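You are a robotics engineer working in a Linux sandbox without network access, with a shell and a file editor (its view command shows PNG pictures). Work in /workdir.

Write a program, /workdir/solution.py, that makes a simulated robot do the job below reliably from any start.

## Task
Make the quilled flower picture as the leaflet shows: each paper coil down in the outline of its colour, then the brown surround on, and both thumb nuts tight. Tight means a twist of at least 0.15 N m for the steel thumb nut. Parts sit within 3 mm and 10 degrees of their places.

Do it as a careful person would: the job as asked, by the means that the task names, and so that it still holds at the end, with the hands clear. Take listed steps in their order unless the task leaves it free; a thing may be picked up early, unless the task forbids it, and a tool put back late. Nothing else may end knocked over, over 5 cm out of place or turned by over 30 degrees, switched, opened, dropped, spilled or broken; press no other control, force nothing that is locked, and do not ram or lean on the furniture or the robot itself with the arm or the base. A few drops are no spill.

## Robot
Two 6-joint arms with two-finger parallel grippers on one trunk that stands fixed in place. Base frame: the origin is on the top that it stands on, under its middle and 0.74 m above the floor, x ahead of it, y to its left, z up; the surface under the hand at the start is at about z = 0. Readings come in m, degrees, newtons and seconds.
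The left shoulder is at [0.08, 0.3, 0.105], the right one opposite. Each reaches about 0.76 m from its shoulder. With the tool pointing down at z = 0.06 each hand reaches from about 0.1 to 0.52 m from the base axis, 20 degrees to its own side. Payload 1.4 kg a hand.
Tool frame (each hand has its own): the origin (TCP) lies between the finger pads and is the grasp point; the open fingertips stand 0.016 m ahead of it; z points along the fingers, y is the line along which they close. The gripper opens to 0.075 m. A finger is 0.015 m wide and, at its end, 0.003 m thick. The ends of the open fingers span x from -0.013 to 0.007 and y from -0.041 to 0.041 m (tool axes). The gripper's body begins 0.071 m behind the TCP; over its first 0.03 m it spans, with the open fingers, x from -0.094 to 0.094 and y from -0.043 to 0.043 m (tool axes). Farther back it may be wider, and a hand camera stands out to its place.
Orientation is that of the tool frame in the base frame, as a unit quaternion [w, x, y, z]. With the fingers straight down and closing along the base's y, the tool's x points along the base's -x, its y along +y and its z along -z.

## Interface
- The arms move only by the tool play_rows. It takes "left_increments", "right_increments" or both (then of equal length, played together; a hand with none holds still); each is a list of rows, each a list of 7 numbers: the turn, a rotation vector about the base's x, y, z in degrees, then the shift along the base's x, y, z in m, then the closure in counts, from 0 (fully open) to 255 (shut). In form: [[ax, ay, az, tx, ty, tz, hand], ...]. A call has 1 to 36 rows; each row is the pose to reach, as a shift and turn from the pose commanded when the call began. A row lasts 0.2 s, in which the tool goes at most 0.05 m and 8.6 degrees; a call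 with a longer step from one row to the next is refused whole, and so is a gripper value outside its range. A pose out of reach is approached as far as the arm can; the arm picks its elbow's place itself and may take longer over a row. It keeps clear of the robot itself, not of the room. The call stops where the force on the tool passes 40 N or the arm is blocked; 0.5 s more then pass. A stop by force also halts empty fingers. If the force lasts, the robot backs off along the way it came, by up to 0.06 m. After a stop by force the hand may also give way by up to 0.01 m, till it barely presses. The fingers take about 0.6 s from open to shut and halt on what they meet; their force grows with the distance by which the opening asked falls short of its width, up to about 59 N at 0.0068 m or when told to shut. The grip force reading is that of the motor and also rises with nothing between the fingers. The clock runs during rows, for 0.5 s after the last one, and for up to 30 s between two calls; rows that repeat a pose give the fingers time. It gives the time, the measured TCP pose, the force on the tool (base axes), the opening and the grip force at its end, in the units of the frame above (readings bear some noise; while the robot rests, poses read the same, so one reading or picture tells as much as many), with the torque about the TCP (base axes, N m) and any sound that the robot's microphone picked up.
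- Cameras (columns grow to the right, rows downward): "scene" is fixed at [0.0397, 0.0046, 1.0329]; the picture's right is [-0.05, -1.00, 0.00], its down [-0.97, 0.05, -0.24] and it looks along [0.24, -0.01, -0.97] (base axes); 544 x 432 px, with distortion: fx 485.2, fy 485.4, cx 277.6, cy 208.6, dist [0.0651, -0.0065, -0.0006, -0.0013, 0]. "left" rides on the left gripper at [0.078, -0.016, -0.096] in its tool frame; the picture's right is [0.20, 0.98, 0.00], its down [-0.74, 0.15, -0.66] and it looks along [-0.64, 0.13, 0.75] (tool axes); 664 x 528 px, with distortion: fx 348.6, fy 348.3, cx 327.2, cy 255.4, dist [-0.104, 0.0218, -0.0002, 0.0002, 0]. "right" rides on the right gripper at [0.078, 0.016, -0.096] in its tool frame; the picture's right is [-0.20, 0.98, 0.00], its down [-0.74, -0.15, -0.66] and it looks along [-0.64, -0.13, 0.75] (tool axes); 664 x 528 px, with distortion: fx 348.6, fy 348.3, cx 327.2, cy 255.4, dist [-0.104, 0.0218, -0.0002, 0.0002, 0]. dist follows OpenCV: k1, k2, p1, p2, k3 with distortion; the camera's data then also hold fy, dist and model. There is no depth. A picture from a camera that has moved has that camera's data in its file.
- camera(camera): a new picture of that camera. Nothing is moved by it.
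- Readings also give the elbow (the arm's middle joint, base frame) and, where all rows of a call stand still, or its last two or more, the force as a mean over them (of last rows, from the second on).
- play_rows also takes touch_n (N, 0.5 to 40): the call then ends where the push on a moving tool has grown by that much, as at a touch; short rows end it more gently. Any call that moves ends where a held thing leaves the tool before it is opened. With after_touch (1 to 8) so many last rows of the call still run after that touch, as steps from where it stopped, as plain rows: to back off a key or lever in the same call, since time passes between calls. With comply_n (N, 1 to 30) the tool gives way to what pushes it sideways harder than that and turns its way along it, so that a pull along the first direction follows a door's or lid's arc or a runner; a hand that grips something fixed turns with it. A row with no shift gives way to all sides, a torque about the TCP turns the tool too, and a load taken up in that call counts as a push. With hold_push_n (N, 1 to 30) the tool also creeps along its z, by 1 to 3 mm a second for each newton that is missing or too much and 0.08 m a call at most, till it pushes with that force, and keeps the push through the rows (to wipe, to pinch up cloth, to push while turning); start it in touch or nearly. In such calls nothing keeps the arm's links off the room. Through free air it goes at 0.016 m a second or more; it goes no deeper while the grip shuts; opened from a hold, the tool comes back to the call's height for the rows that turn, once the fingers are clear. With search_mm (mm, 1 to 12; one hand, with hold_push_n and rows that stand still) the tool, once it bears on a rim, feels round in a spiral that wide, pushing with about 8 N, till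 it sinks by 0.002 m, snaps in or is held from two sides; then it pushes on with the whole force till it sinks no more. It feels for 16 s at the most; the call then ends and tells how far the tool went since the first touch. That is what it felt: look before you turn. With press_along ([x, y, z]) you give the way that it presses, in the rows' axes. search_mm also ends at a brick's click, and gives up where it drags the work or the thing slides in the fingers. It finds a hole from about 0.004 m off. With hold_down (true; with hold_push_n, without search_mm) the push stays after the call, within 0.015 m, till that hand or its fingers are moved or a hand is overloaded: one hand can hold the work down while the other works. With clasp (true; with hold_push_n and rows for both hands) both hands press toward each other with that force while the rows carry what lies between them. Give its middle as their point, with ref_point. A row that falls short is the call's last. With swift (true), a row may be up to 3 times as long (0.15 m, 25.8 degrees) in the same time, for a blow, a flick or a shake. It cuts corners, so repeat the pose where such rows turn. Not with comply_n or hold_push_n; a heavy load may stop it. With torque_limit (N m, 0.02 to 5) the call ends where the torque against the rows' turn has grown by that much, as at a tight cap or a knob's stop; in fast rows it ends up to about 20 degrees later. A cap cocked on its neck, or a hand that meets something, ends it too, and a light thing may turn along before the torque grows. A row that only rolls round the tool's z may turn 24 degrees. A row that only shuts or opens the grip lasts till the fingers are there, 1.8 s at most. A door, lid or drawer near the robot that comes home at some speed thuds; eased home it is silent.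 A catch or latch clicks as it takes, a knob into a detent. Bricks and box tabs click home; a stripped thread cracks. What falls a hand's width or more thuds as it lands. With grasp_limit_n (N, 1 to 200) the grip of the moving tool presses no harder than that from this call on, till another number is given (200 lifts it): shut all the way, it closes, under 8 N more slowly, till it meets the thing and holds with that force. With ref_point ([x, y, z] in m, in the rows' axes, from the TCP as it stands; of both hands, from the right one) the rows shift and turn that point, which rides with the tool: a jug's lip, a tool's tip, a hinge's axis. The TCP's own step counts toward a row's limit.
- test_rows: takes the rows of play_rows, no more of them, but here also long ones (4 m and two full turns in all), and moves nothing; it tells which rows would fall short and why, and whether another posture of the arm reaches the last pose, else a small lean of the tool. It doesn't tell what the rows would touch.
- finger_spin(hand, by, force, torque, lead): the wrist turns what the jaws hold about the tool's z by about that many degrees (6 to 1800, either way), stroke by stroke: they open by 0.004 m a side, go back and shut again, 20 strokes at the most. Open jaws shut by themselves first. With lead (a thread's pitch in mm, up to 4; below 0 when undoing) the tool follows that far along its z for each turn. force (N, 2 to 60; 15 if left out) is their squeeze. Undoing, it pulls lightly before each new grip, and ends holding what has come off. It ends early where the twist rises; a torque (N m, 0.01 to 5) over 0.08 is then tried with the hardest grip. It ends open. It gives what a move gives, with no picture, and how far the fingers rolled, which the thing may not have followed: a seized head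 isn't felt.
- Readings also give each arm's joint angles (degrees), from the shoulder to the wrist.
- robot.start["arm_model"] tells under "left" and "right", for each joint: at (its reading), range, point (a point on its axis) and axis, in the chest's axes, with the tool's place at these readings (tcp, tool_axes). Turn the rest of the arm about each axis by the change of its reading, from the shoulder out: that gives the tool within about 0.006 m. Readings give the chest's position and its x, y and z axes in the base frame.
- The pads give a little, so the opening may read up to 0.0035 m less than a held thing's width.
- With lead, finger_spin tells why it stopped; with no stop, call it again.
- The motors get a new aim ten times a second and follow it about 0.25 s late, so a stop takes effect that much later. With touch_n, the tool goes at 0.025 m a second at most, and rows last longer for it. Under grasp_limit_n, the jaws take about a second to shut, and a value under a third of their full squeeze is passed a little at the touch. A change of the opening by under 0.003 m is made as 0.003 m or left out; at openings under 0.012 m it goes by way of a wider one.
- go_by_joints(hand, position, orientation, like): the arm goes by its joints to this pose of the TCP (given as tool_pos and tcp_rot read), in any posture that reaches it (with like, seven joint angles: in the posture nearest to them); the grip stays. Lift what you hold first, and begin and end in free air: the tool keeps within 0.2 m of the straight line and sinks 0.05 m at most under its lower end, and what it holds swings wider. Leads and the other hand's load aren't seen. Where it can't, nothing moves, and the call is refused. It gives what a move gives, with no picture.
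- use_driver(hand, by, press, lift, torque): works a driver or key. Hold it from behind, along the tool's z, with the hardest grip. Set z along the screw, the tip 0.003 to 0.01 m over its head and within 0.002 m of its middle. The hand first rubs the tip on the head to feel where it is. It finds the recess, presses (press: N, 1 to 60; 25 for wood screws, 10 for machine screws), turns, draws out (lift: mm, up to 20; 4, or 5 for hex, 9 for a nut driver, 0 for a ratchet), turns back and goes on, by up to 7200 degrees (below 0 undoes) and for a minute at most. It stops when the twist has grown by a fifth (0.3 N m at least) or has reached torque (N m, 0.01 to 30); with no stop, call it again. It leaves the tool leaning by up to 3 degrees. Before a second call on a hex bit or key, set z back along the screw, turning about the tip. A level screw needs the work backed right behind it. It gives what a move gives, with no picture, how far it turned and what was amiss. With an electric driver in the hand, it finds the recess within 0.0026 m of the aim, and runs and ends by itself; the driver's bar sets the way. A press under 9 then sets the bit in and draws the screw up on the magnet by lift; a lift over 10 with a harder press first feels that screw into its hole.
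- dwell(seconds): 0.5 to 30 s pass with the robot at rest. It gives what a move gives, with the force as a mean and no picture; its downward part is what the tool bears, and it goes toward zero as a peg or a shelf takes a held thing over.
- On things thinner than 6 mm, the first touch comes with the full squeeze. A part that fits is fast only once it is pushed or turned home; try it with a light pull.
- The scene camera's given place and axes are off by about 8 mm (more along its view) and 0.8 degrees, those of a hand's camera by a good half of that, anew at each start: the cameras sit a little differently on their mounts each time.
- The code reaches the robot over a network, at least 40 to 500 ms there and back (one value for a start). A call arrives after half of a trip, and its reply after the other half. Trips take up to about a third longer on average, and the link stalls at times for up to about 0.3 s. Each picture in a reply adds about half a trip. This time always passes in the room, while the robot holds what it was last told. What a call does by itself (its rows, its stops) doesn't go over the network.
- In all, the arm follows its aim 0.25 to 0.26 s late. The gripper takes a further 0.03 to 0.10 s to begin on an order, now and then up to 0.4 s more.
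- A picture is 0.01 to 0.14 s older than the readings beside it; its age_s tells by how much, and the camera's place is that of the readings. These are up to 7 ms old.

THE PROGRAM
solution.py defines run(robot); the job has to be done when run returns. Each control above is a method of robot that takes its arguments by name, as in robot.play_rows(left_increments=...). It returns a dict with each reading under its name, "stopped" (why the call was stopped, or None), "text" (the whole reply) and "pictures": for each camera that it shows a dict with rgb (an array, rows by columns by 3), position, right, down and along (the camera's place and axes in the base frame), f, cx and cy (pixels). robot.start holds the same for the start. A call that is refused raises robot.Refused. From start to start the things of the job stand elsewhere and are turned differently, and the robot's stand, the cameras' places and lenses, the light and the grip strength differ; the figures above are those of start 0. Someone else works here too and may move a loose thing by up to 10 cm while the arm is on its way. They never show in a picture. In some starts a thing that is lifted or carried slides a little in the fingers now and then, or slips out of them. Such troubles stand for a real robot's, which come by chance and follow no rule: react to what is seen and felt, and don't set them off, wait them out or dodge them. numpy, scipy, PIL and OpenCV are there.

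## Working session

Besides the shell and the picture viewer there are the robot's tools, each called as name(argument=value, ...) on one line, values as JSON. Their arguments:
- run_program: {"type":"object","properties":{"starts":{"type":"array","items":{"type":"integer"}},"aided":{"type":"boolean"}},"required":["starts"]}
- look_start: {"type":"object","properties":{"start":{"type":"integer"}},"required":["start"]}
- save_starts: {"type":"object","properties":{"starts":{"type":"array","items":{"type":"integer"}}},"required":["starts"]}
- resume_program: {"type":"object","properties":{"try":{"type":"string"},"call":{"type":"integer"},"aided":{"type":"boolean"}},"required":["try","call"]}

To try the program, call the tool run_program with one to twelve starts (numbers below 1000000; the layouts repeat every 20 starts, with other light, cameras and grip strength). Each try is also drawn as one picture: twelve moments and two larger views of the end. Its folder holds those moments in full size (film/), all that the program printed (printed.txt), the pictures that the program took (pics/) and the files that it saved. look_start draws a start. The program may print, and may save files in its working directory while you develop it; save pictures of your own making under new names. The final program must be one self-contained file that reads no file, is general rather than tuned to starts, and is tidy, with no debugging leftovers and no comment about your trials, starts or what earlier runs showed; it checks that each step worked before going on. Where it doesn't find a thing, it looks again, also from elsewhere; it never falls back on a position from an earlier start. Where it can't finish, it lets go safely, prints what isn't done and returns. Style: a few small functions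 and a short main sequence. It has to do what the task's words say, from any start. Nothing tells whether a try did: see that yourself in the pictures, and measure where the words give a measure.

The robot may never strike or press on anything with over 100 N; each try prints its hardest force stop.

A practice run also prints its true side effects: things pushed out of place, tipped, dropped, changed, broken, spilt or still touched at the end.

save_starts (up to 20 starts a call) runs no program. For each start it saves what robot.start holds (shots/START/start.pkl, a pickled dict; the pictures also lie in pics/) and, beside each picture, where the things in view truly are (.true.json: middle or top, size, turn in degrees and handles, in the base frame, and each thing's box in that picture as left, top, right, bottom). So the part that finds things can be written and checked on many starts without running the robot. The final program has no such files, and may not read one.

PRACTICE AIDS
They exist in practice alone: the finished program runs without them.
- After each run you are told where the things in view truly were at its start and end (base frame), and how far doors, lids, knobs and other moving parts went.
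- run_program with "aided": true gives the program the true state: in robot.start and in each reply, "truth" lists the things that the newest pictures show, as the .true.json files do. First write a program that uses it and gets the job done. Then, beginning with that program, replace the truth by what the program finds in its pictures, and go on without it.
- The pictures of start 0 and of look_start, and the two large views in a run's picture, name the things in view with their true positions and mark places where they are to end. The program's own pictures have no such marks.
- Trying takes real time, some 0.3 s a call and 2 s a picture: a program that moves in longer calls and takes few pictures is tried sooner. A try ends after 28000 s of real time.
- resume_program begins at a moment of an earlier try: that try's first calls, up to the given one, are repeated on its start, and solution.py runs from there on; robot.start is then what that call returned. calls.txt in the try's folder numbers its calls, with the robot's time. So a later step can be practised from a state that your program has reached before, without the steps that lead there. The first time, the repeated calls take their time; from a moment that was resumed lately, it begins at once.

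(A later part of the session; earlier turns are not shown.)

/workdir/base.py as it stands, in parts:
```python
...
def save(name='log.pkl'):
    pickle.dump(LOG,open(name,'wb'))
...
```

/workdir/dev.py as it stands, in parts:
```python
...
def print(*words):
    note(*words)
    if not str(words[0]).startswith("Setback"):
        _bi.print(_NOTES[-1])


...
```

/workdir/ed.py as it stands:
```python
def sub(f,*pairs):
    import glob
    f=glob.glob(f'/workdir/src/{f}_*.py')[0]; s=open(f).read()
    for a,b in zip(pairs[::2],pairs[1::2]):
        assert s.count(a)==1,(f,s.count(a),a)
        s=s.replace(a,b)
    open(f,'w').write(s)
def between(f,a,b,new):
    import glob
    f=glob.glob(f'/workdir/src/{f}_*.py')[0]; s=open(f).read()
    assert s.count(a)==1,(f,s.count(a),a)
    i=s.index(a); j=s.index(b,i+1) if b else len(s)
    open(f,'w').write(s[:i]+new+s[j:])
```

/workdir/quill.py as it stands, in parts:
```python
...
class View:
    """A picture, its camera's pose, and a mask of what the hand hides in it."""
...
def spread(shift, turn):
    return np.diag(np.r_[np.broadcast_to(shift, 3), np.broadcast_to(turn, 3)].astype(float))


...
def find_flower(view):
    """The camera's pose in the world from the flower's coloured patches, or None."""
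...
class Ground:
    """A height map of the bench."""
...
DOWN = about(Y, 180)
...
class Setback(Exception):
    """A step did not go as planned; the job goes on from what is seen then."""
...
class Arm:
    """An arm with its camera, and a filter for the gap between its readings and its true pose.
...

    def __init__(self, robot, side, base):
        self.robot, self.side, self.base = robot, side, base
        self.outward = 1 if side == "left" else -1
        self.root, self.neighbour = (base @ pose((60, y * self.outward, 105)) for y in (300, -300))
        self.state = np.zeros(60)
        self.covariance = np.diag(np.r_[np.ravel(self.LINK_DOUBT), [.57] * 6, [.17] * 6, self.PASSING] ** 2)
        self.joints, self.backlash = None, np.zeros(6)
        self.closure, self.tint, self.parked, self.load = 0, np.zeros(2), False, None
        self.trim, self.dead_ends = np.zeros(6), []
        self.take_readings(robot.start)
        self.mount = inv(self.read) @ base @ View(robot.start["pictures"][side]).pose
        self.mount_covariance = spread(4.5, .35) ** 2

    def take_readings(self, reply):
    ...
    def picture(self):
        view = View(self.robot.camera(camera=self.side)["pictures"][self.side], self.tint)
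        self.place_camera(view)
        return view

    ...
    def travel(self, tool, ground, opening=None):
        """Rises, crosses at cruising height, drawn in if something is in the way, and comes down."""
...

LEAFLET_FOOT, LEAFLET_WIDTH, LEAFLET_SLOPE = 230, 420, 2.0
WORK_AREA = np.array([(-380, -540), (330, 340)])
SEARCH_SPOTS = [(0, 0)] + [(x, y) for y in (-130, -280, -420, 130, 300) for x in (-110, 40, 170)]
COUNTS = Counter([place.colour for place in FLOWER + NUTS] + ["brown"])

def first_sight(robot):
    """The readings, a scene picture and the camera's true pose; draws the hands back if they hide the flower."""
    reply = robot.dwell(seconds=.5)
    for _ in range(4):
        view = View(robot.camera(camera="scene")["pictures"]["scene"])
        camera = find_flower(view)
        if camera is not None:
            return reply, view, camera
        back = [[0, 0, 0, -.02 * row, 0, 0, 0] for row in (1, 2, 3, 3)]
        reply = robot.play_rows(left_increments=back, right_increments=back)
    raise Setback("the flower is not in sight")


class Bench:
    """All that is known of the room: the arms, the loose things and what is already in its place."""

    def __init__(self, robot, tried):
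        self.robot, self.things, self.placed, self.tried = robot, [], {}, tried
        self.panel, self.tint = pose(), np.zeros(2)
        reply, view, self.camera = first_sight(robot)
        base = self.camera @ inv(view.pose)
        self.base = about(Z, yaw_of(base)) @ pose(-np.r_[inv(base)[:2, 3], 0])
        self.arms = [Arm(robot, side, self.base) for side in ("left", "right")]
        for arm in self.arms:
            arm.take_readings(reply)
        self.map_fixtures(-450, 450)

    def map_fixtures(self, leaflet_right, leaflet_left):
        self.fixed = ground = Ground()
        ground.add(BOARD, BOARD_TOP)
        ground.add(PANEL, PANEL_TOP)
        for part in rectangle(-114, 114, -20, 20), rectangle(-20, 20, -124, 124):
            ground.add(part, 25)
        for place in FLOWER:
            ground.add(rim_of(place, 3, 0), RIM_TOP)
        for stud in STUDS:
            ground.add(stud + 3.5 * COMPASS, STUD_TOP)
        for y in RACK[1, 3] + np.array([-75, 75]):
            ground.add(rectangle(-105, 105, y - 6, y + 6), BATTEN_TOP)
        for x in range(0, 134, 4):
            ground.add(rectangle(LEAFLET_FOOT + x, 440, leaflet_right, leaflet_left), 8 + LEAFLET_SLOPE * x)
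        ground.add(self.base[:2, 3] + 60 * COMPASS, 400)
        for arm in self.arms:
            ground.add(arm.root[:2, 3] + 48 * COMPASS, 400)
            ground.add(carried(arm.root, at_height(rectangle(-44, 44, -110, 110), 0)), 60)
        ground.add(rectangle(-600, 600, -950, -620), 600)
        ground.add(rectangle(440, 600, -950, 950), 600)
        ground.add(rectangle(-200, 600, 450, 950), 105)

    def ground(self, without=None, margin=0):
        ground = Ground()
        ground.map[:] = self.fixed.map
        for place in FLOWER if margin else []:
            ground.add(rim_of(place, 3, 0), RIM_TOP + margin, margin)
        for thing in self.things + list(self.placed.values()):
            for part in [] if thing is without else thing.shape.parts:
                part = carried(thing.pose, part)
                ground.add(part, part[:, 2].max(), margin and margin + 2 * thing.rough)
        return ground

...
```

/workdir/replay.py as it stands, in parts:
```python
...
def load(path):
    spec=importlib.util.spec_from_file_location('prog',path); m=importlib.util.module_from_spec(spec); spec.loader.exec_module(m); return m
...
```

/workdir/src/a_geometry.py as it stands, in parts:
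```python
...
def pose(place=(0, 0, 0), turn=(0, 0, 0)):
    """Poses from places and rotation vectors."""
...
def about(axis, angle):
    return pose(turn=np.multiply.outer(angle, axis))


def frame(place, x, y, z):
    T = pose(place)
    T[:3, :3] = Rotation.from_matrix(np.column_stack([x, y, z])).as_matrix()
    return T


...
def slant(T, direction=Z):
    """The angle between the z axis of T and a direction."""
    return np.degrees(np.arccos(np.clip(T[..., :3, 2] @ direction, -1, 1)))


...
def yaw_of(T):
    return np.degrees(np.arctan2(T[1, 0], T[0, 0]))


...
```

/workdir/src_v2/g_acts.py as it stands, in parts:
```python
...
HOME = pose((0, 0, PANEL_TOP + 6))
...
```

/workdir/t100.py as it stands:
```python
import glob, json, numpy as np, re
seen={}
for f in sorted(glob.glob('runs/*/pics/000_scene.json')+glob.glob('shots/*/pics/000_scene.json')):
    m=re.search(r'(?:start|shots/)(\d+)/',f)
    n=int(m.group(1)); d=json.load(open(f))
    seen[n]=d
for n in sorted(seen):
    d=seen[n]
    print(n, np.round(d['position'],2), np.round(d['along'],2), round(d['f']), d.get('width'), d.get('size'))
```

```bash
cd /workdir && cat dev.py build.sh ed.py
```

```text
# ======== development wrapper
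import pickle as _pickle, time as _time, traceback as _tb, builtins as _bi, zlib as _zlib, base64 as _b64, io as _io
_run = run
STATE = None


class _Proxy:
    def __init__(self, robot):
        self.shown = 0
        self._r, self.start, self.Refused = robot, robot.start, robot.Refused
        self.log = [("start", {}, self._strip(robot.start))]

    def _strip(self, r):
        r = dict(r)
        if r.get("pictures"):
            r["pictures"] = {k: {a: b for a, b in p.items() if a != "rgb"} for k, p in r["pictures"].items()}
        return r

    def __getattr__(self, name):
        def call(**kw):
            try:
                r = getattr(self._r, name)(**kw)
            except self.Refused as e:
                self.log.append((name, kw, str(e)))
                raise
            self.log.append((name, kw, self._strip(r)))
            return r
        return call


_NOTES = []


def note(*words):
    _NOTES.append(" ".join([f"[{len(_P.log) - 1}]"] + [str(np.round(w, 1) if isinstance(w, np.ndarray) else round(float(w), 2) if isinstance(w, (float, np.floating)) else w) for w in words]))
    if str(words[0]).startswith("Setback") and _P.shown < 8:
        _P.shown += 1
        _bi.print(_NOTES[-1][:110])


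def print(*words):
    note(*words)
    if not str(words[0]).startswith("Setback"):
        _bi.print(_NOTES[-1])


def _plain(o):
    if isinstance(o, Place):
        return ("#", (FLOWER + NUTS).index(o))
    if isinstance(o, dict):
        return {_plain(k): _plain(v) for k, v in o.items()}
    if isinstance(o, set):
        return {_plain(k) for k in o}
    if isinstance(o, (Bench, Arm, Thing, Ground)):
        return ("@", type(o).__name__, {k: _plain(v) for k, v in vars(o).items() if k not in ("robot", "shape", "reply")})
    return [_plain(v) for v in o] if isinstance(o, list) else o


def _live(o, robot):
    if isinstance(o, tuple) and len(o) == 2 and isinstance(o[0], str) and o[0] == "#":
        return (FLOWER + NUTS)[o[1]]
    if isinstance(o, dict):
        return {_live(k, robot): _live(v, robot) for k, v in o.items()}
    if isinstance(o, set):
        return {_live(k, robot) for k in o}
    if isinstance(o, tuple) and len(o) == 3 and isinstance(o[0], str) and o[0] == "@":
        x = object.__new__(globals()[o[1]])
        vars(x).update({k: _live(v, robot) for k, v in o[2].items()}, robot=robot, reply=robot.start)
        if o[1] == "Thing":
            x.shape = SHAPES[x.colour]
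        return x
    return [_live(v, robot) for v in o] if isinstance(o, list) else o


def checkpoint(bench):
    if type(_P._r).__name__ != "Replay":
        open(f"ckpt_{len(_P.log) - 1}.txt", "w").write(_b64.b64encode(_zlib.compress(_pickle.dumps(_plain(bench)))).decode())


def restored(robot):
    return _live(_pickle.loads(_zlib.decompress(_b64.b64decode(STATE))), robot)


def _checked(f):
    def g(bench, *a):
        checkpoint(bench)
        return f(bench, *a)
    return g


bring, lay_surround, tighten = _checked(bring), _checked(lay_surround), _checked(tighten)


def run(robot):
    global _P
    np.set_printoptions(suppress=True, linewidth=200)
    _P = _Proxy(robot)
    t0 = _time.process_time()
    try:
        _run(_P) if STATE is None else resume(restored(_P))
    except Exception:
        _bi.print(_tb.format_exc())
    finally:
        print("cpu", round(_time.process_time() - t0), "robot time", [r["time"] for _, _, r in _P.log if isinstance(r, dict) and "time" in r][-1])
        if type(robot).__name__ != "Replay":
            _pickle.dump(_P.log, open("log.pkl", "wb"))
            open("notes.txt", "w").write("\n".join(_NOTES) + "\n")
cat src/?_*.py > quill.py
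cat quill.py dev.py > solution.py
grep -v 'note(\|# dev$' quill.py > final.py
def sub(f,*pairs):
    import glob
    f=glob.glob(f'/workdir/src/{f}_*.py')[0]; s=open(f).read()
    for a,b in zip(pairs[::2],pairs[1::2]):
        assert s.count(a)==1,(f,s.count(a),a)
        s=s.replace(a,b)
    open(f,'w').write(s)
def between(f,a,b,new):
    import glob
    f=glob.glob(f'/workdir/src/{f}_*.py')[0]; s=open(f).read()
    assert s.count(a)==1,(f,s.count(a),a)
    i=s.index(a); j=s.index(b,i+1) if b else len(s)
    open(f,'w').write(s[:i]+new+s[j:])
```

save_starts(starts=[1020,1021,1022,1023,1024,1025,1026,1027,1028,1029,1030,1031,1032,1033,1034,1035,1036,1037,1038,1039])

```text
shots/1020: start.pkl, pics/000_scene.true.json, pics/000_right.true.json, pics/000_left.true.json
shots/1021: start.pkl, pics/000_scene.true.json, pics/000_right.true.json, pics/000_left.true.json
shots/1022: start.pkl, pics/000_scene.true.json, pics/000_right.true.json, pics/000_left.true.json
shots/1023: start.pkl, pics/000_scene.true.json, pics/000_right.true.json, pics/000_left.true.json
shots/1024: start.pkl, pics/000_scene.true.json, pics/000_right.true.json, pics/000_left.true.json
shots/1025: start.pkl, pics/000_scene.true.json, pics/000_right.true.json, pics/000_left.true.json
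shots/1026: start.pkl, pics/000_scene.true.json, pics/000_right.true.json, pics/000_left.true.json
shots/1027: start.pkl, pics/000_scene.true.json, pics/000_right.true.json, pics/000_left.true.json
shots/1028: start.pkl, pics/000_scene.true.json, pics/000_right.true.json, pics/000_left.true.json
shots/1029: start.pkl, pics/000_scene.true.json, pics/000_right.true.json, pics/000_left.true.json
shots/1030: start.pkl, pics/000_scene.true.json, pics/000_right.true.json, pics/000_left.true.json
shots/1031: start.pkl, pics/000_scene.true.json, pics/000_right.true.json, pics/000_left.true.json
shots/1032: start.pkl, pics/000_scene.true.json, pics/000_right.true.json, pics/000_left.true.json
shots/1033: start.pkl, pics/000_scene.true.json, pics/000_right.true.json, pics/000_left.true.json
shots/1034: start.pkl, pics/000_scene.true.json, pics/000_right.true.json, pics/000_left.true.json
shots/1035: start.pkl, pics/000_scene.true.json, pics/000_right.true.json, pics/000_left.true.json
shots/1036: start.pkl, pics/000_scene.true.json, pics/000_right.true.json, pics/000_left.true.json
shots/1037: start.pkl, pics/000_scene.true.json, pics/000_right.true.json, pics/000_left.true.json
shots/1038: start.pkl, pics/000_scene.true.json, pics/000_right.true.json, pics/000_left.true.json
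shots/1039: start.pkl, pics/000_scene.true.json, pics/000_right.true.json, pics/000_left.true.json
```

save_starts(starts=[1040,1041,1042,1043,1044,1045,1046,1047,1048,1049,1050,1051,1052,1053,1054,1055,1056,1057,1058,1059])

```text
shots/1040: start.pkl, pics/000_scene.true.json, pics/000_right.true.json, pics/000_left.true.json
shots/1041: start.pkl, pics/000_scene.true.json, pics/000_right.true.json, pics/000_left.true.json
shots/1042: start.pkl, pics/000_scene.true.json, pics/000_right.true.json, pics/000_left.true.json
shots/1043: start.pkl, pics/000_scene.true.json, pics/000_right.true.json, pics/000_left.true.json
shots/1044: start.pkl, pics/000_scene.true.json, pics/000_right.true.json, pics/000_left.true.json
shots/1045: start.pkl, pics/000_scene.true.json, pics/000_right.true.json, pics/000_left.true.json
shots/1046: start.pkl, pics/000_scene.true.json, pics/000_right.true.json, pics/000_left.true.json
shots/1047: start.pkl, pics/000_scene.true.json, pics/000_right.true.json, pics/000_left.true.json
shots/1048: start.pkl, pics/000_scene.true.json, pics/000_right.true.json, pics/000_left.true.json
shots/1049: start.pkl, pics/000_scene.true.json, pics/000_right.true.json, pics/000_left.true.json
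shots/1050: start.pkl, pics/000_scene.true.json, pics/000_right.true.json, pics/000_left.true.json
shots/1051: start.pkl, pics/000_scene.true.json, pics/000_right.true.json, pics/000_left.true.json
shots/1052: start.pkl, pics/000_scene.true.json, pics/000_right.true.json, pics/000_left.true.json
shots/1053: start.pkl, pics/000_scene.true.json, pics/000_right.true.json, pics/000_left.true.json
shots/1054: start.pkl, pics/000_scene.true.json, pics/000_right.true.json, pics/000_left.true.json
shots/1055: start.pkl, pics/000_scene.true.json, pics/000_right.true.json, pics/000_left.true.json
shots/1056: start.pkl, pics/000_scene.true.json, pics/000_right.true.json, pics/000_left.true.json
shots/1057: start.pkl, pics/000_scene.true.json, pics/000_right.true.json, pics/000_left.true.json
shots/1058: start.pkl, pics/000_scene.true.json, pics/000_right.true.json, pics/000_left.true.json
shots/1059: start.pkl, pics/000_scene.true.json, pics/000_right.true.json, pics/000_left.true.json
```

save_starts(starts=[1060,1061,1062,1063,1064,1065,1066,1067,1068,1069,1070,1071,1072,1073,1074,1075,1076,1077,1078,1079])

```text
shots/1060: start.pkl, pics/000_scene.true.json, pics/000_right.true.json, pics/000_left.true.json
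shots/1061: start.pkl, pics/000_scene.true.json, pics/000_right.true.json, pics/000_left.true.json
shots/1062: start.pkl, pics/000_scene.true.json, pics/000_right.true.json, pics/000_left.true.json
shots/1063: start.pkl, pics/000_scene.true.json, pics/000_right.true.json, pics/000_left.true.json
shots/1064: start.pkl, pics/000_scene.true.json, pics/000_right.true.json, pics/000_left.true.json
shots/1065: start.pkl, pics/000_scene.true.json, pics/000_right.true.json, pics/000_left.true.json
shots/1066: start.pkl, pics/000_scene.true.json, pics/000_right.true.json, pics/000_left.true.json
shots/1067: start.pkl, pics/000_scene.true.json, pics/000_right.true.json, pics/000_left.true.json
shots/1068: start.pkl, pics/000_scene.true.json, pics/000_right.true.json, pics/000_left.true.json
shots/1069: start.pkl, pics/000_scene.true.json, pics/000_right.true.json, pics/000_left.true.json
shots/1070: start.pkl, pics/000_scene.true.json, pics/000_right.true.json, pics/000_left.true.json
shots/1071: start.pkl, pics/000_scene.true.json, pics/000_right.true.json, pics/000_left.true.json
shots/1072: start.pkl, pics/000_scene.true.json, pics/000_right.true.json, pics/000_left.true.json
shots/1073: start.pkl, pics/000_scene.true.json, pics/000_right.true.json, pics/000_left.true.json
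shots/1074: start.pkl, pics/000_scene.true.json, pics/000_right.true.json, pics/000_left.true.json
shots/1075: start.pkl, pics/000_scene.true.json, pics/000_right.true.json, pics/000_left.true.json
shots/1076: start.pkl, pics/000_scene.true.json, pics/000_right.true.json, pics/000_left.true.json
shots/1077: start.pkl, pics/000_scene.true.json, pics/000_right.true.json, pics/000_left.true.json
shots/1078: start.pkl, pics/000_scene.true.json, pics/000_right.true.json, pics/000_left.true.json
shots/1079: start.pkl, pics/000_scene.true.json, pics/000_right.true.json, pics/000_left.true.json
```

```bash
cd /workdir && sed -i 's/^    print(n, /    if d["along"][2]>-.86: print(n, /' t100.py && python t100.py && ls shots | wc -l
```

```text
206 [-0.22 -0.5   0.77] [ 0.58  0.47 -0.66] 568 None None
307 [0.15 1.02 0.32] [ 0.15 -0.95 -0.27] 538 None None
1049 [0.06 0.97 0.35] [ 0.18 -0.94 -0.28] 552 None None
1054 [-0.13 -0.25  0.93] [ 0.45  0.32 -0.83] 527 None None
120
```

```bash
cd /workdir && python -c "
from PIL import Image
fs=['shots/1049/pics/000_scene.png','shots/1054/pics/000_scene.png',__import__('glob').glob('runs/*start206/pics/000_scene.png')[0],'shots/1049/pics/000_left.png','shots/307/pics/000_left.png','shots/307/pics/000_right.png']
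W=Image.new('RGB',(544*3,432*2))
for i,f in enumerate(fs): W.paste(Image.open(f).convert('RGB').resize((544,432)),((i%3)*544,(i//3)*432))
W.save('v/a.png')"; python - <<'E'
import json,glob,numpy as np,pickle
t=json.load(open('/workdir/shots/307/pics/000_scene.true.json'))
print(type(t)); 
for o in (t if isinstance(t,list) else t.get('things')): print({k:v for k,v in o.items() if k!='box'})
E
```

```text
<class 'dict'>
{'name': 'centre coil', 'centre': [0.176, -0.003, 0.009], 'size': [0.024, 0.023, 0.017], 'yaw': -139.0, 'tilt': 0, 'foot_top_z': [0.0, 0.017]}
{'name': 'petal coil', 'centre': [0.27, -0.065, 0.025], 'size': [0.04, 0.024, 0.017], 'yaw': -50.0, 'tilt': 0, 'foot_top_z': [0.016, 0.033]}
{'name': 'petal coil', 'centre': [0.538, -0.063, 0.025], 'size': [0.04, 0.024, 0.017], 'yaw': -38.0, 'tilt': 0, 'foot_top_z': [0.016, 0.033]}
{'name': 'petal coil', 'centre': [0.28, 0.008, 0.025], 'size': [0.04, 0.024, 0.017], 'yaw': 48.0, 'tilt': 0, 'foot_top_z': [0.016, 0.033]}
{'name': 'petal coil', 'centre': [0.48, -0.043, 0.025], 'size': [0.04, 0.024, 0.017], 'yaw': 77.0, 'tilt': 0, 'foot_top_z': [0.016, 0.033]}
{'name': 'petal coil', 'centre': [0.328, -0.133, 0.025], 'size': [0.04, 0.024, 0.017], 'yaw': -92.0, 'tilt': 0, 'foot_top_z': [0.016, 0.033]}
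{'name': 'leaf coil', 'centre': [0.393, -0.033, 0.025], 'size': [0.046, 0.018, 0.017], 'yaw': 170.0, 'tilt': 0, 'foot_top_z': [0.016, 0.033]}
{'name': 'bud coil', 'centre': [0.206, -0.105, 0.009], 'size': [0.018, 0.018, 0.017], 'yaw': 90.0, 'tilt': 90, 'foot_top_z': [-0.003, 0.021]}
{'name': 'leaf coil', 'centre': [0.488, -0.158, 0.025], 'size': [0.046, 0.018, 0.017], 'yaw': -95.0, 'tilt': 0, 'foot_top_z': [0.016, 0.033]}
{'name': 'bud coil', 'centre': [0.494, 0.077, 0.025], 'size': [0.018, 0.018, 0.017], 'yaw': 118.0, 'tilt': 0, 'foot_top_z': [0.016, 0.033]}
{'name': 'picture surround', 'centre': [0.335, 0.45, 0.03], 'size': [0.23, 0.21, 0.012], 'yaw': -90.0, 'tilt': 0, 'foot_top_z': [0.024, 0.036]}
{'name': 'steel thumb nut', 'centre': [0.525, 0.024, 0.023], 'size': [0.025, 0.025, 0.014], 'yaw': -68.0, 'tilt': 0, 'foot_top_z': [0.016, 0.03]}
{'name': 'steel thumb nut', 'centre': [0.54, 0.24, 0.023], 'size': [0.025, 0.025, 0.014], 'yaw': 113.0, 'tilt': 0, 'foot_top_z': [0.016, 0.03]}
{'name': 'quilling board', 'centre': [0.38, 0.185, 0.013], 'size': [0.8, 0.33, 0.025], 'yaw': -90.0, 'tilt': 0, 'foot_top_z': [0.0, 0.025]}
{'name': 'picture panel', 'centre': [0.335, 0.185, 0.034], 'size': [0.23, 0.21, 0.036], 'yaw': -90.0, 'tilt': 0, 'foot_top_z': [0.016, 0.052]}
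{'name': 'quilling leaflet', 'centre': [0.665, 0.185, 0.133], 'size': [0.42, 0.193, 0.265], 'yaw': -90.0, 'tilt': 0, 'foot_top_z': [0.0, 0.265]}
```

View /workdir/v/a.png

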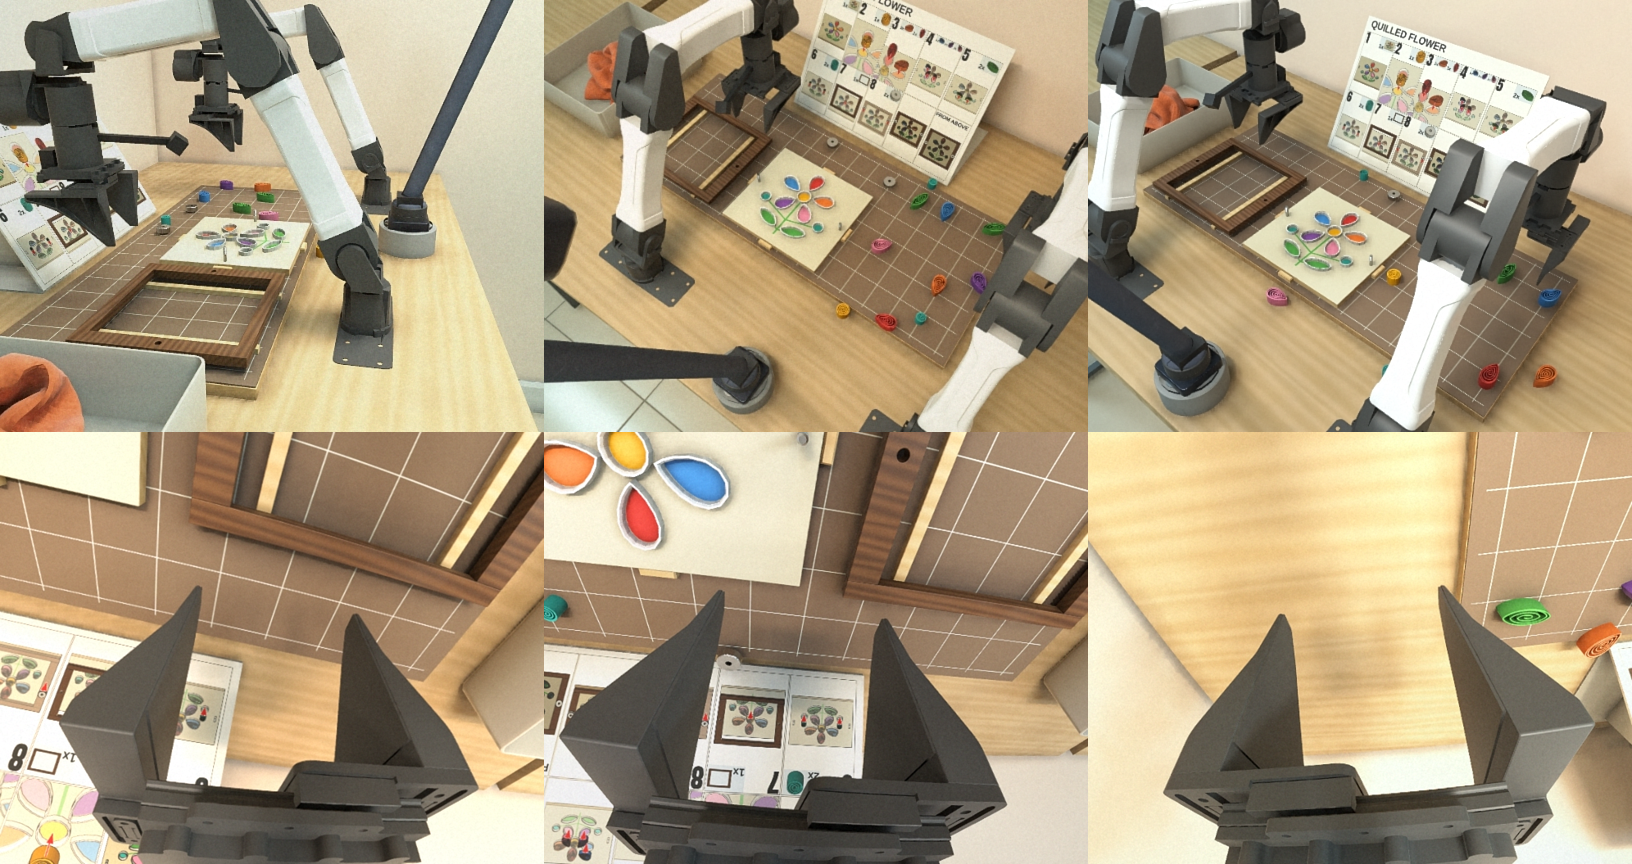

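```bash
cd /workdir && cat > t101.py <<'E'
import json,glob,numpy as np,pickle,re
rows={}
for f in glob.glob('shots/*/pics/000_scene.true.json'):
    n=int(f.split('/')[1]); t=json.load(open(f))['things']
    g=lambda s:[o for o in t if s in o['name']]
    try: p,l,b=g('panel')[0],g('leaflet')[0],g('board')[0]
    except IndexError: continue
    c=np.array([o['centre'] for o in t if 'coil' in o['name'] or 'nut' in o['name']])-p['centre']
    rows[n]=np.r_[p['centre'][:2],p['yaw']/1000,b['yaw']/1000,np.array(l['centre'][:2])-p['centre'][:2],c.min(0)[:2],c.max(0)[:2]]*1000
np.set_printoptions(suppress=True,linewidth=200)
for k in range(20):
    r=np.array([v for n,v in rows.items() if n%20==k]); print(k,len(r),r[0].round(),'ptp',np.ptp(r,axis=0)[:6].round())
s=pickle.load(open('shots/307/start.pkl','rb')); print([k for k in s]); 
P=np.array([np.r_[s['left_tool_pos'],s['right_tool_pos']] for s in (pickle.load(open(f,'rb')) for f in glob.glob('shots/*/start.pkl'))]); print(P.min(0),P.max(0))
E
python t101.py; cat replay.py | head -70
```

```text
0 6 [ 335.   85.  -90.  -90.  334.   23. -137. -391.  202.  176.] ptp [0. 0. 0. 0. 0. 0.]
1 6 [ 335.  135.  -90.  -90.  329.  -84. -146. -418.  204.  149.] ptp [0. 0. 0. 0. 0. 0.]
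2 6 [ 285.   85.  -90.  -90.  328.   15. -156. -416.  202.  105.] ptp [0. 0. 0. 0. 0. 0.]
import pickle, numpy as np, cv2, glob, sys, importlib.util
class Done(BaseException): pass
class Replay:
    replay=True
    class Refused(Exception): pass
    def __init__(self, folder, stop=10**9):
        self.folder=folder; self.entries=pickle.load(open(folder+'/log.pkl','rb')); self.i=0; self.stop=stop
        files=sorted((f for f in glob.glob(folder+'/pics/*.png') if '/000_' not in f),key=lambda f:int(f.split('/')[-1].split('_')[0]))
        files=files[len(files)-sum(e[0]=='camera' for e in self.entries):] if not glob.glob(folder+'/pics/000_*') else files
        self.files=dict(zip([i for i,e in enumerate(self.entries) if e[0]=='camera'],files))
        self.start=self.reply(0)
    def reply(self,i):
        r=self.entries[i][2]
        if isinstance(r,str): raise self.Refused(r)
        r=dict(r)
        if r.get('pictures') and (i or glob.glob(self.folder+'/pics/000_*')):
            r['pictures']={k:dict(p,rgb=cv2.imread(self.files[i] if i else f'{self.folder}/pics/000_{k}.png')[...,::-1]) for k,p in r['pictures'].items()}
        return r
    def __getattr__(self,name):
        def call(**kw):
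            self.i+=1
            if self.i>=len(self.entries) or self.i>self.stop: raise Done()
            n,k,_=self.entries[self.i]
            if n!=name or k.get('camera')!=kw.get('camera'): print('DIVERGED at',self.i,n,name); raise Done()
            return self.reply(self.i)
        return call
def load(path):
    spec=importlib.util.spec_from_file_location('prog',path); m=importlib.util.module_from_spec(spec); spec.loader.exec_module(m); return m
def upto(folder,stop,path=None,quiet=True):
    """replays and returns (module, frames at the moment of call stop+1)"""
    m=load(path or folder+'/solution.py'); r=Replay(folder,stop)
    import io,contextlib
    try:
        with contextlib.redirect_stdout(io.StringIO() if quiet else sys.stdout): m.run(r)
    except Done as e:
        tb=e.__traceback__; frames={}
        while tb: frames[tb.tb_frame.f_code.co_name]=tb.tb_frame.f_locals; tb=tb.tb_next
        return m,frames
    return m,NoneTraceback (most recent call last):
  File "/workdir/t101.py", line 12, in <module>
    r=np.array([v for n,v in rows.items() if n%20==k]); print(k,len(r),r[0].round(),'ptp',np.ptp(r,axis=0)[:6].round())
                                                                       ~^^^
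IndexError: index 0 is out of bounds for axis 0 with size 0
```

```bash
cd /workdir && sed -i "s/p,l,b=g('panel')\[0\],g('leaflet')\[0\],g('board')\[0\]/p,l,b=g('panel')[0],(g('leaflet')+g('panel'))[0],(g('board')+g('panel'))[0]/" t101.py && sed -i 's/print(k,len(r),r\[0\]/len(r) and print(k,len(r),r[0]/' t101.py && python t101.py
```

```text
0 6 [ 335.   85.  -90.  -90.  334.   23. -137. -391.  202.  176.] ptp [0. 0. 0. 0. 0. 0.]
1 6 [ 335.  135.  -90.  -90.  329.  -84. -146. -418.  204.  149.] ptp [0. 0. 0. 0. 0. 0.]
2 6 [ 285.   85.  -90.  -90.  328.   15. -156. -416.  202.  105.] ptp [0. 0. 0. 0. 0. 0.]
3 6 [ 335.   35.  -90.  -90.    0.    0. -137. -399.  207.   86.] ptp [0. 0. 0. 0. 0. 0.]
4 6 [ 335.   35.  -90.  -90.    0.    0. -157. -384.  180.  106.] ptp [0. 0. 0. 0. 0. 0.]
5 6 [ 335.   35.  -90.  -90.    0.    0. -150. -414.  193.   79.] ptp [0. 0. 0. 0. 0. 0.]
6 6 [ 335.   35.  -90.  -90.    0.    0. -146. -436.  196.   71.] ptp [0. 0. 0. 0. 0. 0.]
7 7 [ 335.  185.  -90.  -90.  330.    0. -159. -343.  205.   55.] ptp [0. 0. 0. 0. 0. 0.]
8 6 [ 335.   85.  -90.  -90.  336.    5. -157. -434.  184.  -26.] ptp [0. 0. 0. 0. 0. 0.]
9 6 [ 285.   85.  -90.  -90.  342.    2. -141. -379.  174.  -21.] ptp [0. 0. 0. 0. 0. 0.]
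10 6 [ 335.   35.  -90.  -90.    0.    0. -160. -365.  188.  152.] ptp [0. 0. 0. 0. 0. 0.]
11 6 [ 335.   85.  -90.  -90.  336.  -37. -168. -376.  195.  157.] ptp [0. 0. 0. 0. 0. 0.]
12 6 [ 335.   35.  -90.  -90.    0.    0. -163. -370.  178.  118.] ptp [0. 0. 0. 0. 0. 0.]
13 6 [ 335.  135.  -90.  -90.  334.  -20. -167. -417.  160.   63.] ptp [0. 0. 0. 0. 0. 0.]
14 6 [ 335.  135.  -90.  -90.  337.  -15. -133. -380.  207.   38.] ptp [0. 0. 0. 0. 0. 0.]
15 6 [ 335.  135.  -90.  -90.  331.  -27. -152. -417.  176.  153.] ptp [0. 0. 0. 0. 0. 0.]
16 6 [ 335.   35.  -90.  -90.    0.    0. -158. -372.  205.  143.] ptp [0. 0. 0. 0. 0. 0.]
17 6 [ 335.   35.  -90.  -90.    0.    0. -105. -329.  179.  114.] ptp [0. 0. 0. 0. 0. 0.]
18 6 [ 335.  135.  -90.  -90.  331.   -9. -157. -392.  191.   72.] ptp [0. 0. 0. 0. 0. 0.]
19 5 [ 335.  -15.  -90.  -90.    0.    0. -153. -389.  246.   80.] ptp [0. 0. 0. 0. 0. 0.]
['stopped', 'text', 'time', 'left_tool_pos', 'left_tcp_rot', 'left_ft_force', 'left_ft_torque', 'left_grip_width', 'left_finger_force', 'left_joint angles', 'left_elbow', 'right_tool_pos', 'right_tcp_rot', 'right_ft_force', 'right_ft_torque', 'right_grip_width', 'right_finger_force', 'right_joint angles', 'right_elbow', 'chest position', 'chest axes', 'pictures', 'arm_model']
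[ 0.3963  0.2973  0.1102  0.3973 -0.2985  0.13  ] [ 0.4002  0.2984  0.136   0.4    -0.2975  0.1311]
```

```bash
cd /workdir && for n in 309 317 318 312 319; do echo == $n; cat runs/030_start$n/printed.txt | cut -c1-220; tail -1 runs/030_start$n/calls.txt; done; for n in 300 302 303 310 311 314; do tail -1 runs/030_start$n/calls.txt; done; sed -n 1,3p runs/030_start309/calls.txt; grep -v 's camera$\|s play_rows$' runs/030_start309/calls.txt | head; python -c "
from PIL import Image
m=Image.open('runs/030_start309/film.png'); print(m.size)"
```

```text
== 309
Setback: the right arm stopped: out of reach
Setback: the right arm stopped: out of reach
Setback: the right arm stopped: out of reach
Setback: the right arm stopped: stopped in row 4 (right hand): the held thing left the tool; the commanded pose is now the measured one
Setback: the part isn't properly between the fingers
Setback: the right arm stopped: out of reach
Setback: the right arm stopped: out of reach
Setback: the right arm stopped: out of reach
Setback: the part isn't properly between the fingers
Setback: the part isn't properly between the fingers
The picture is finished.
906 1846.4 s play_rows
== 317
Setback: the right arm stopped: stopped in row 5 (right hand): the force on the tool passed its limit at 41 N (the readings are from after the stop); the commanded pose is now the measured one
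Setback: the left arm stopped: out of reach
The picture is finished.
799 1630.8 s play_rows
== 318
Setback: the purple part is not where it was
Setback: the steel part is not where it was
Setback: the left arm stopped: stopped in row 2 (left hand): the held thing left the tool; the commanded pose is now the measured one
The picture is finished.
809 1475.4 s play_rows
== 312
Setback: the part isn't properly between the fingers
Setback: the surround has slid in the fingers
The picture is finished.
733 1478.5 s play_rows
== 319
Setback: the right arm stopped: stopped in row 15 (right hand): the held thing left the tool; the commanded pose is now the measured one
Setback: the part isn't properly between the fingers
Setback: the surround has slid in the fingers
The picture is finished.
876 1699.7 s play_rows
752 1440.7 s play_rows
754 1421.1 s play_rows
716 1360.2 s play_rows
655 1320.5 s play_rows
821 1690.3 s play_rows
736 1484.1 s play_rows
1 1.2 s dwell
2 1.4 s camera
3 6.2 s play_rows
1 1.2 s dwell
(1280, 1000)
```

View /workdir/runs/030_start309/film.png

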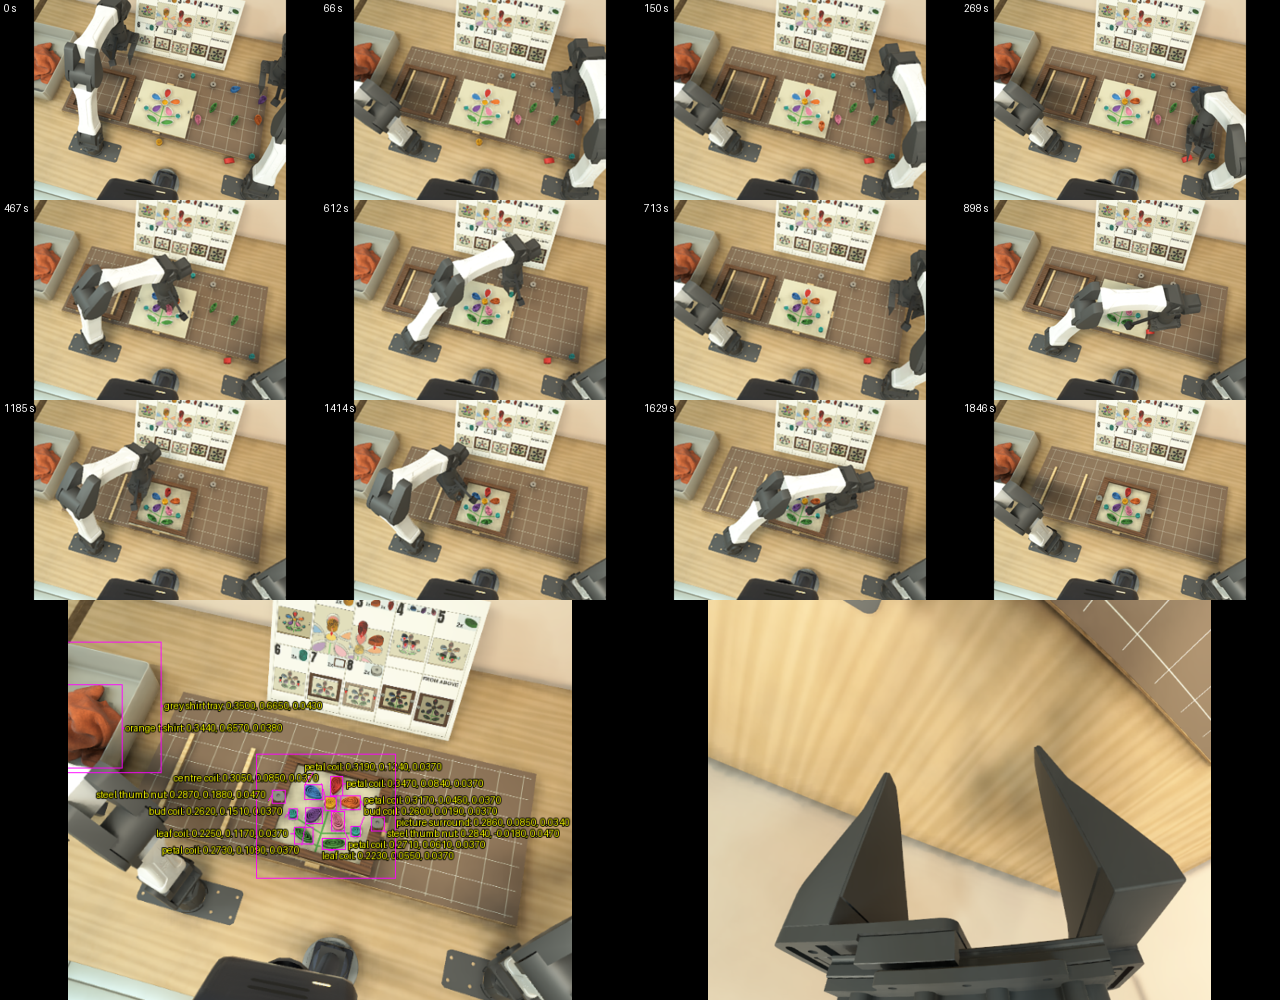

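```bash
cd /workdir && cp -r src src_v10_before && python - <<'E'
from ed import *
sub('c','''    def __init__(self, robot, side, base):
        self.robot, self.side, self.base = robot, side, base
        self.outward = 1 if side == "left" else -1
        self.root, self.neighbour = (base @ pose((60, y * self.outward, 105)) for y in (300, -300))
''','''    def __init__(self, robot, side, readings):
        self.robot, self.side, self.base = robot, side, pose()
        self.outward = 1 if side == "left" else -1
        self.root, self.neighbour = (pose((60, y * self.outward, 105)) for y in (300, -300))
''','''        self.mount = inv(self.read) @ base @ View(robot.start["pictures"][side]).pose
        self.mount_covariance = spread(4.5, .35) ** 2
''','''        self.mount = inv(self.read) @ View(robot.start["pictures"][side]).pose
        self.mount_covariance = spread(4.5, .35) ** 2
        self.take_readings(readings)

    def stand_at(self, base):
        """Goes over from the base frame to the world frame."""
        self.base, self.root, self.neighbour, self.aim, self.read = base @ np.array(
            [self.base, self.root, self.neighbour, self.aim, self.read])
''')
between('e','def first_sight','    def map_fixtures','''class Bench:
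    """All that is known of the room: the arms, the loose things and what is already in its place."""

    def __init__(self, robot, tried):
        self.robot, self.things, self.placed, self.tried = robot, [], {}, tried
        self.panel, self.tint = pose(), np.zeros(2)
        readings = robot.dwell(seconds=.5)
        self.arms = [Arm(robot, side, readings) for side in ("left", "right")]
        self.camera, self.base = self.sight_from_above() or (None, self.sight_by_hand())
        for arm in self.arms:
            arm.stand_at(self.base)
        self.map_fixtures(-450, 450)

    def sight_from_above(self):
        """The poses of the scene camera and the robot's base; None if that camera stands too low or shows no flower."""
        for radius in 280, 220, 160, None:
            view = View(self.robot.camera(camera="scene")["pictures"]["scene"])
            if slant(view.pose, -Z) > FLATTEST_VIEW:
                return None
            camera = find_flower(view)
            if camera is not None:
                base = camera @ inv(view.pose)
                return camera, about(Z, yaw_of(base)) @ pose(-np.r_[inv(base)[:2, 3], 0])
            for arm in self.arms if radius else []:
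                arm.travel(arm.root @ pose((radius, 0, 30)) @ DOWN, Ground())
        return None

    def sight_by_hand(self):
        """The pose of the robot's base, from a picture of the flower by a hand that goes over the table."""
        arm = self.arms[0]
        for y in 150, 50, 250, -50:
            arm.travel(pose((270, y, 190)) @ DOWN, Ground())
            view = arm.picture()
            camera = find_flower(view)
            if camera is not None:
                return pose(-np.r_[(view.pose @ inv(camera) @ HOME)[:2, 3], 0])
        raise Setback("the flower is not in sight")

''')
sub('e','''LEAFLET_FOOT, LEAFLET_WIDTH, LEAFLET_SLOPE = 230, 420, 2.0
''','''LEAFLET_FOOT, LEAFLET_WIDTH, LEAFLET_SLOPE = 230, 420, 2.0
FLATTEST_VIEW = 55
''')
E
grep -n "measure_room\|def get_ready" -A3 src/g_acts.py
```

```text
357:def get_ready(bench):
358:    bench.measure_room()
359-    return all(bench.calibrate(arm) for arm in bench.arms)
360-
361-
```

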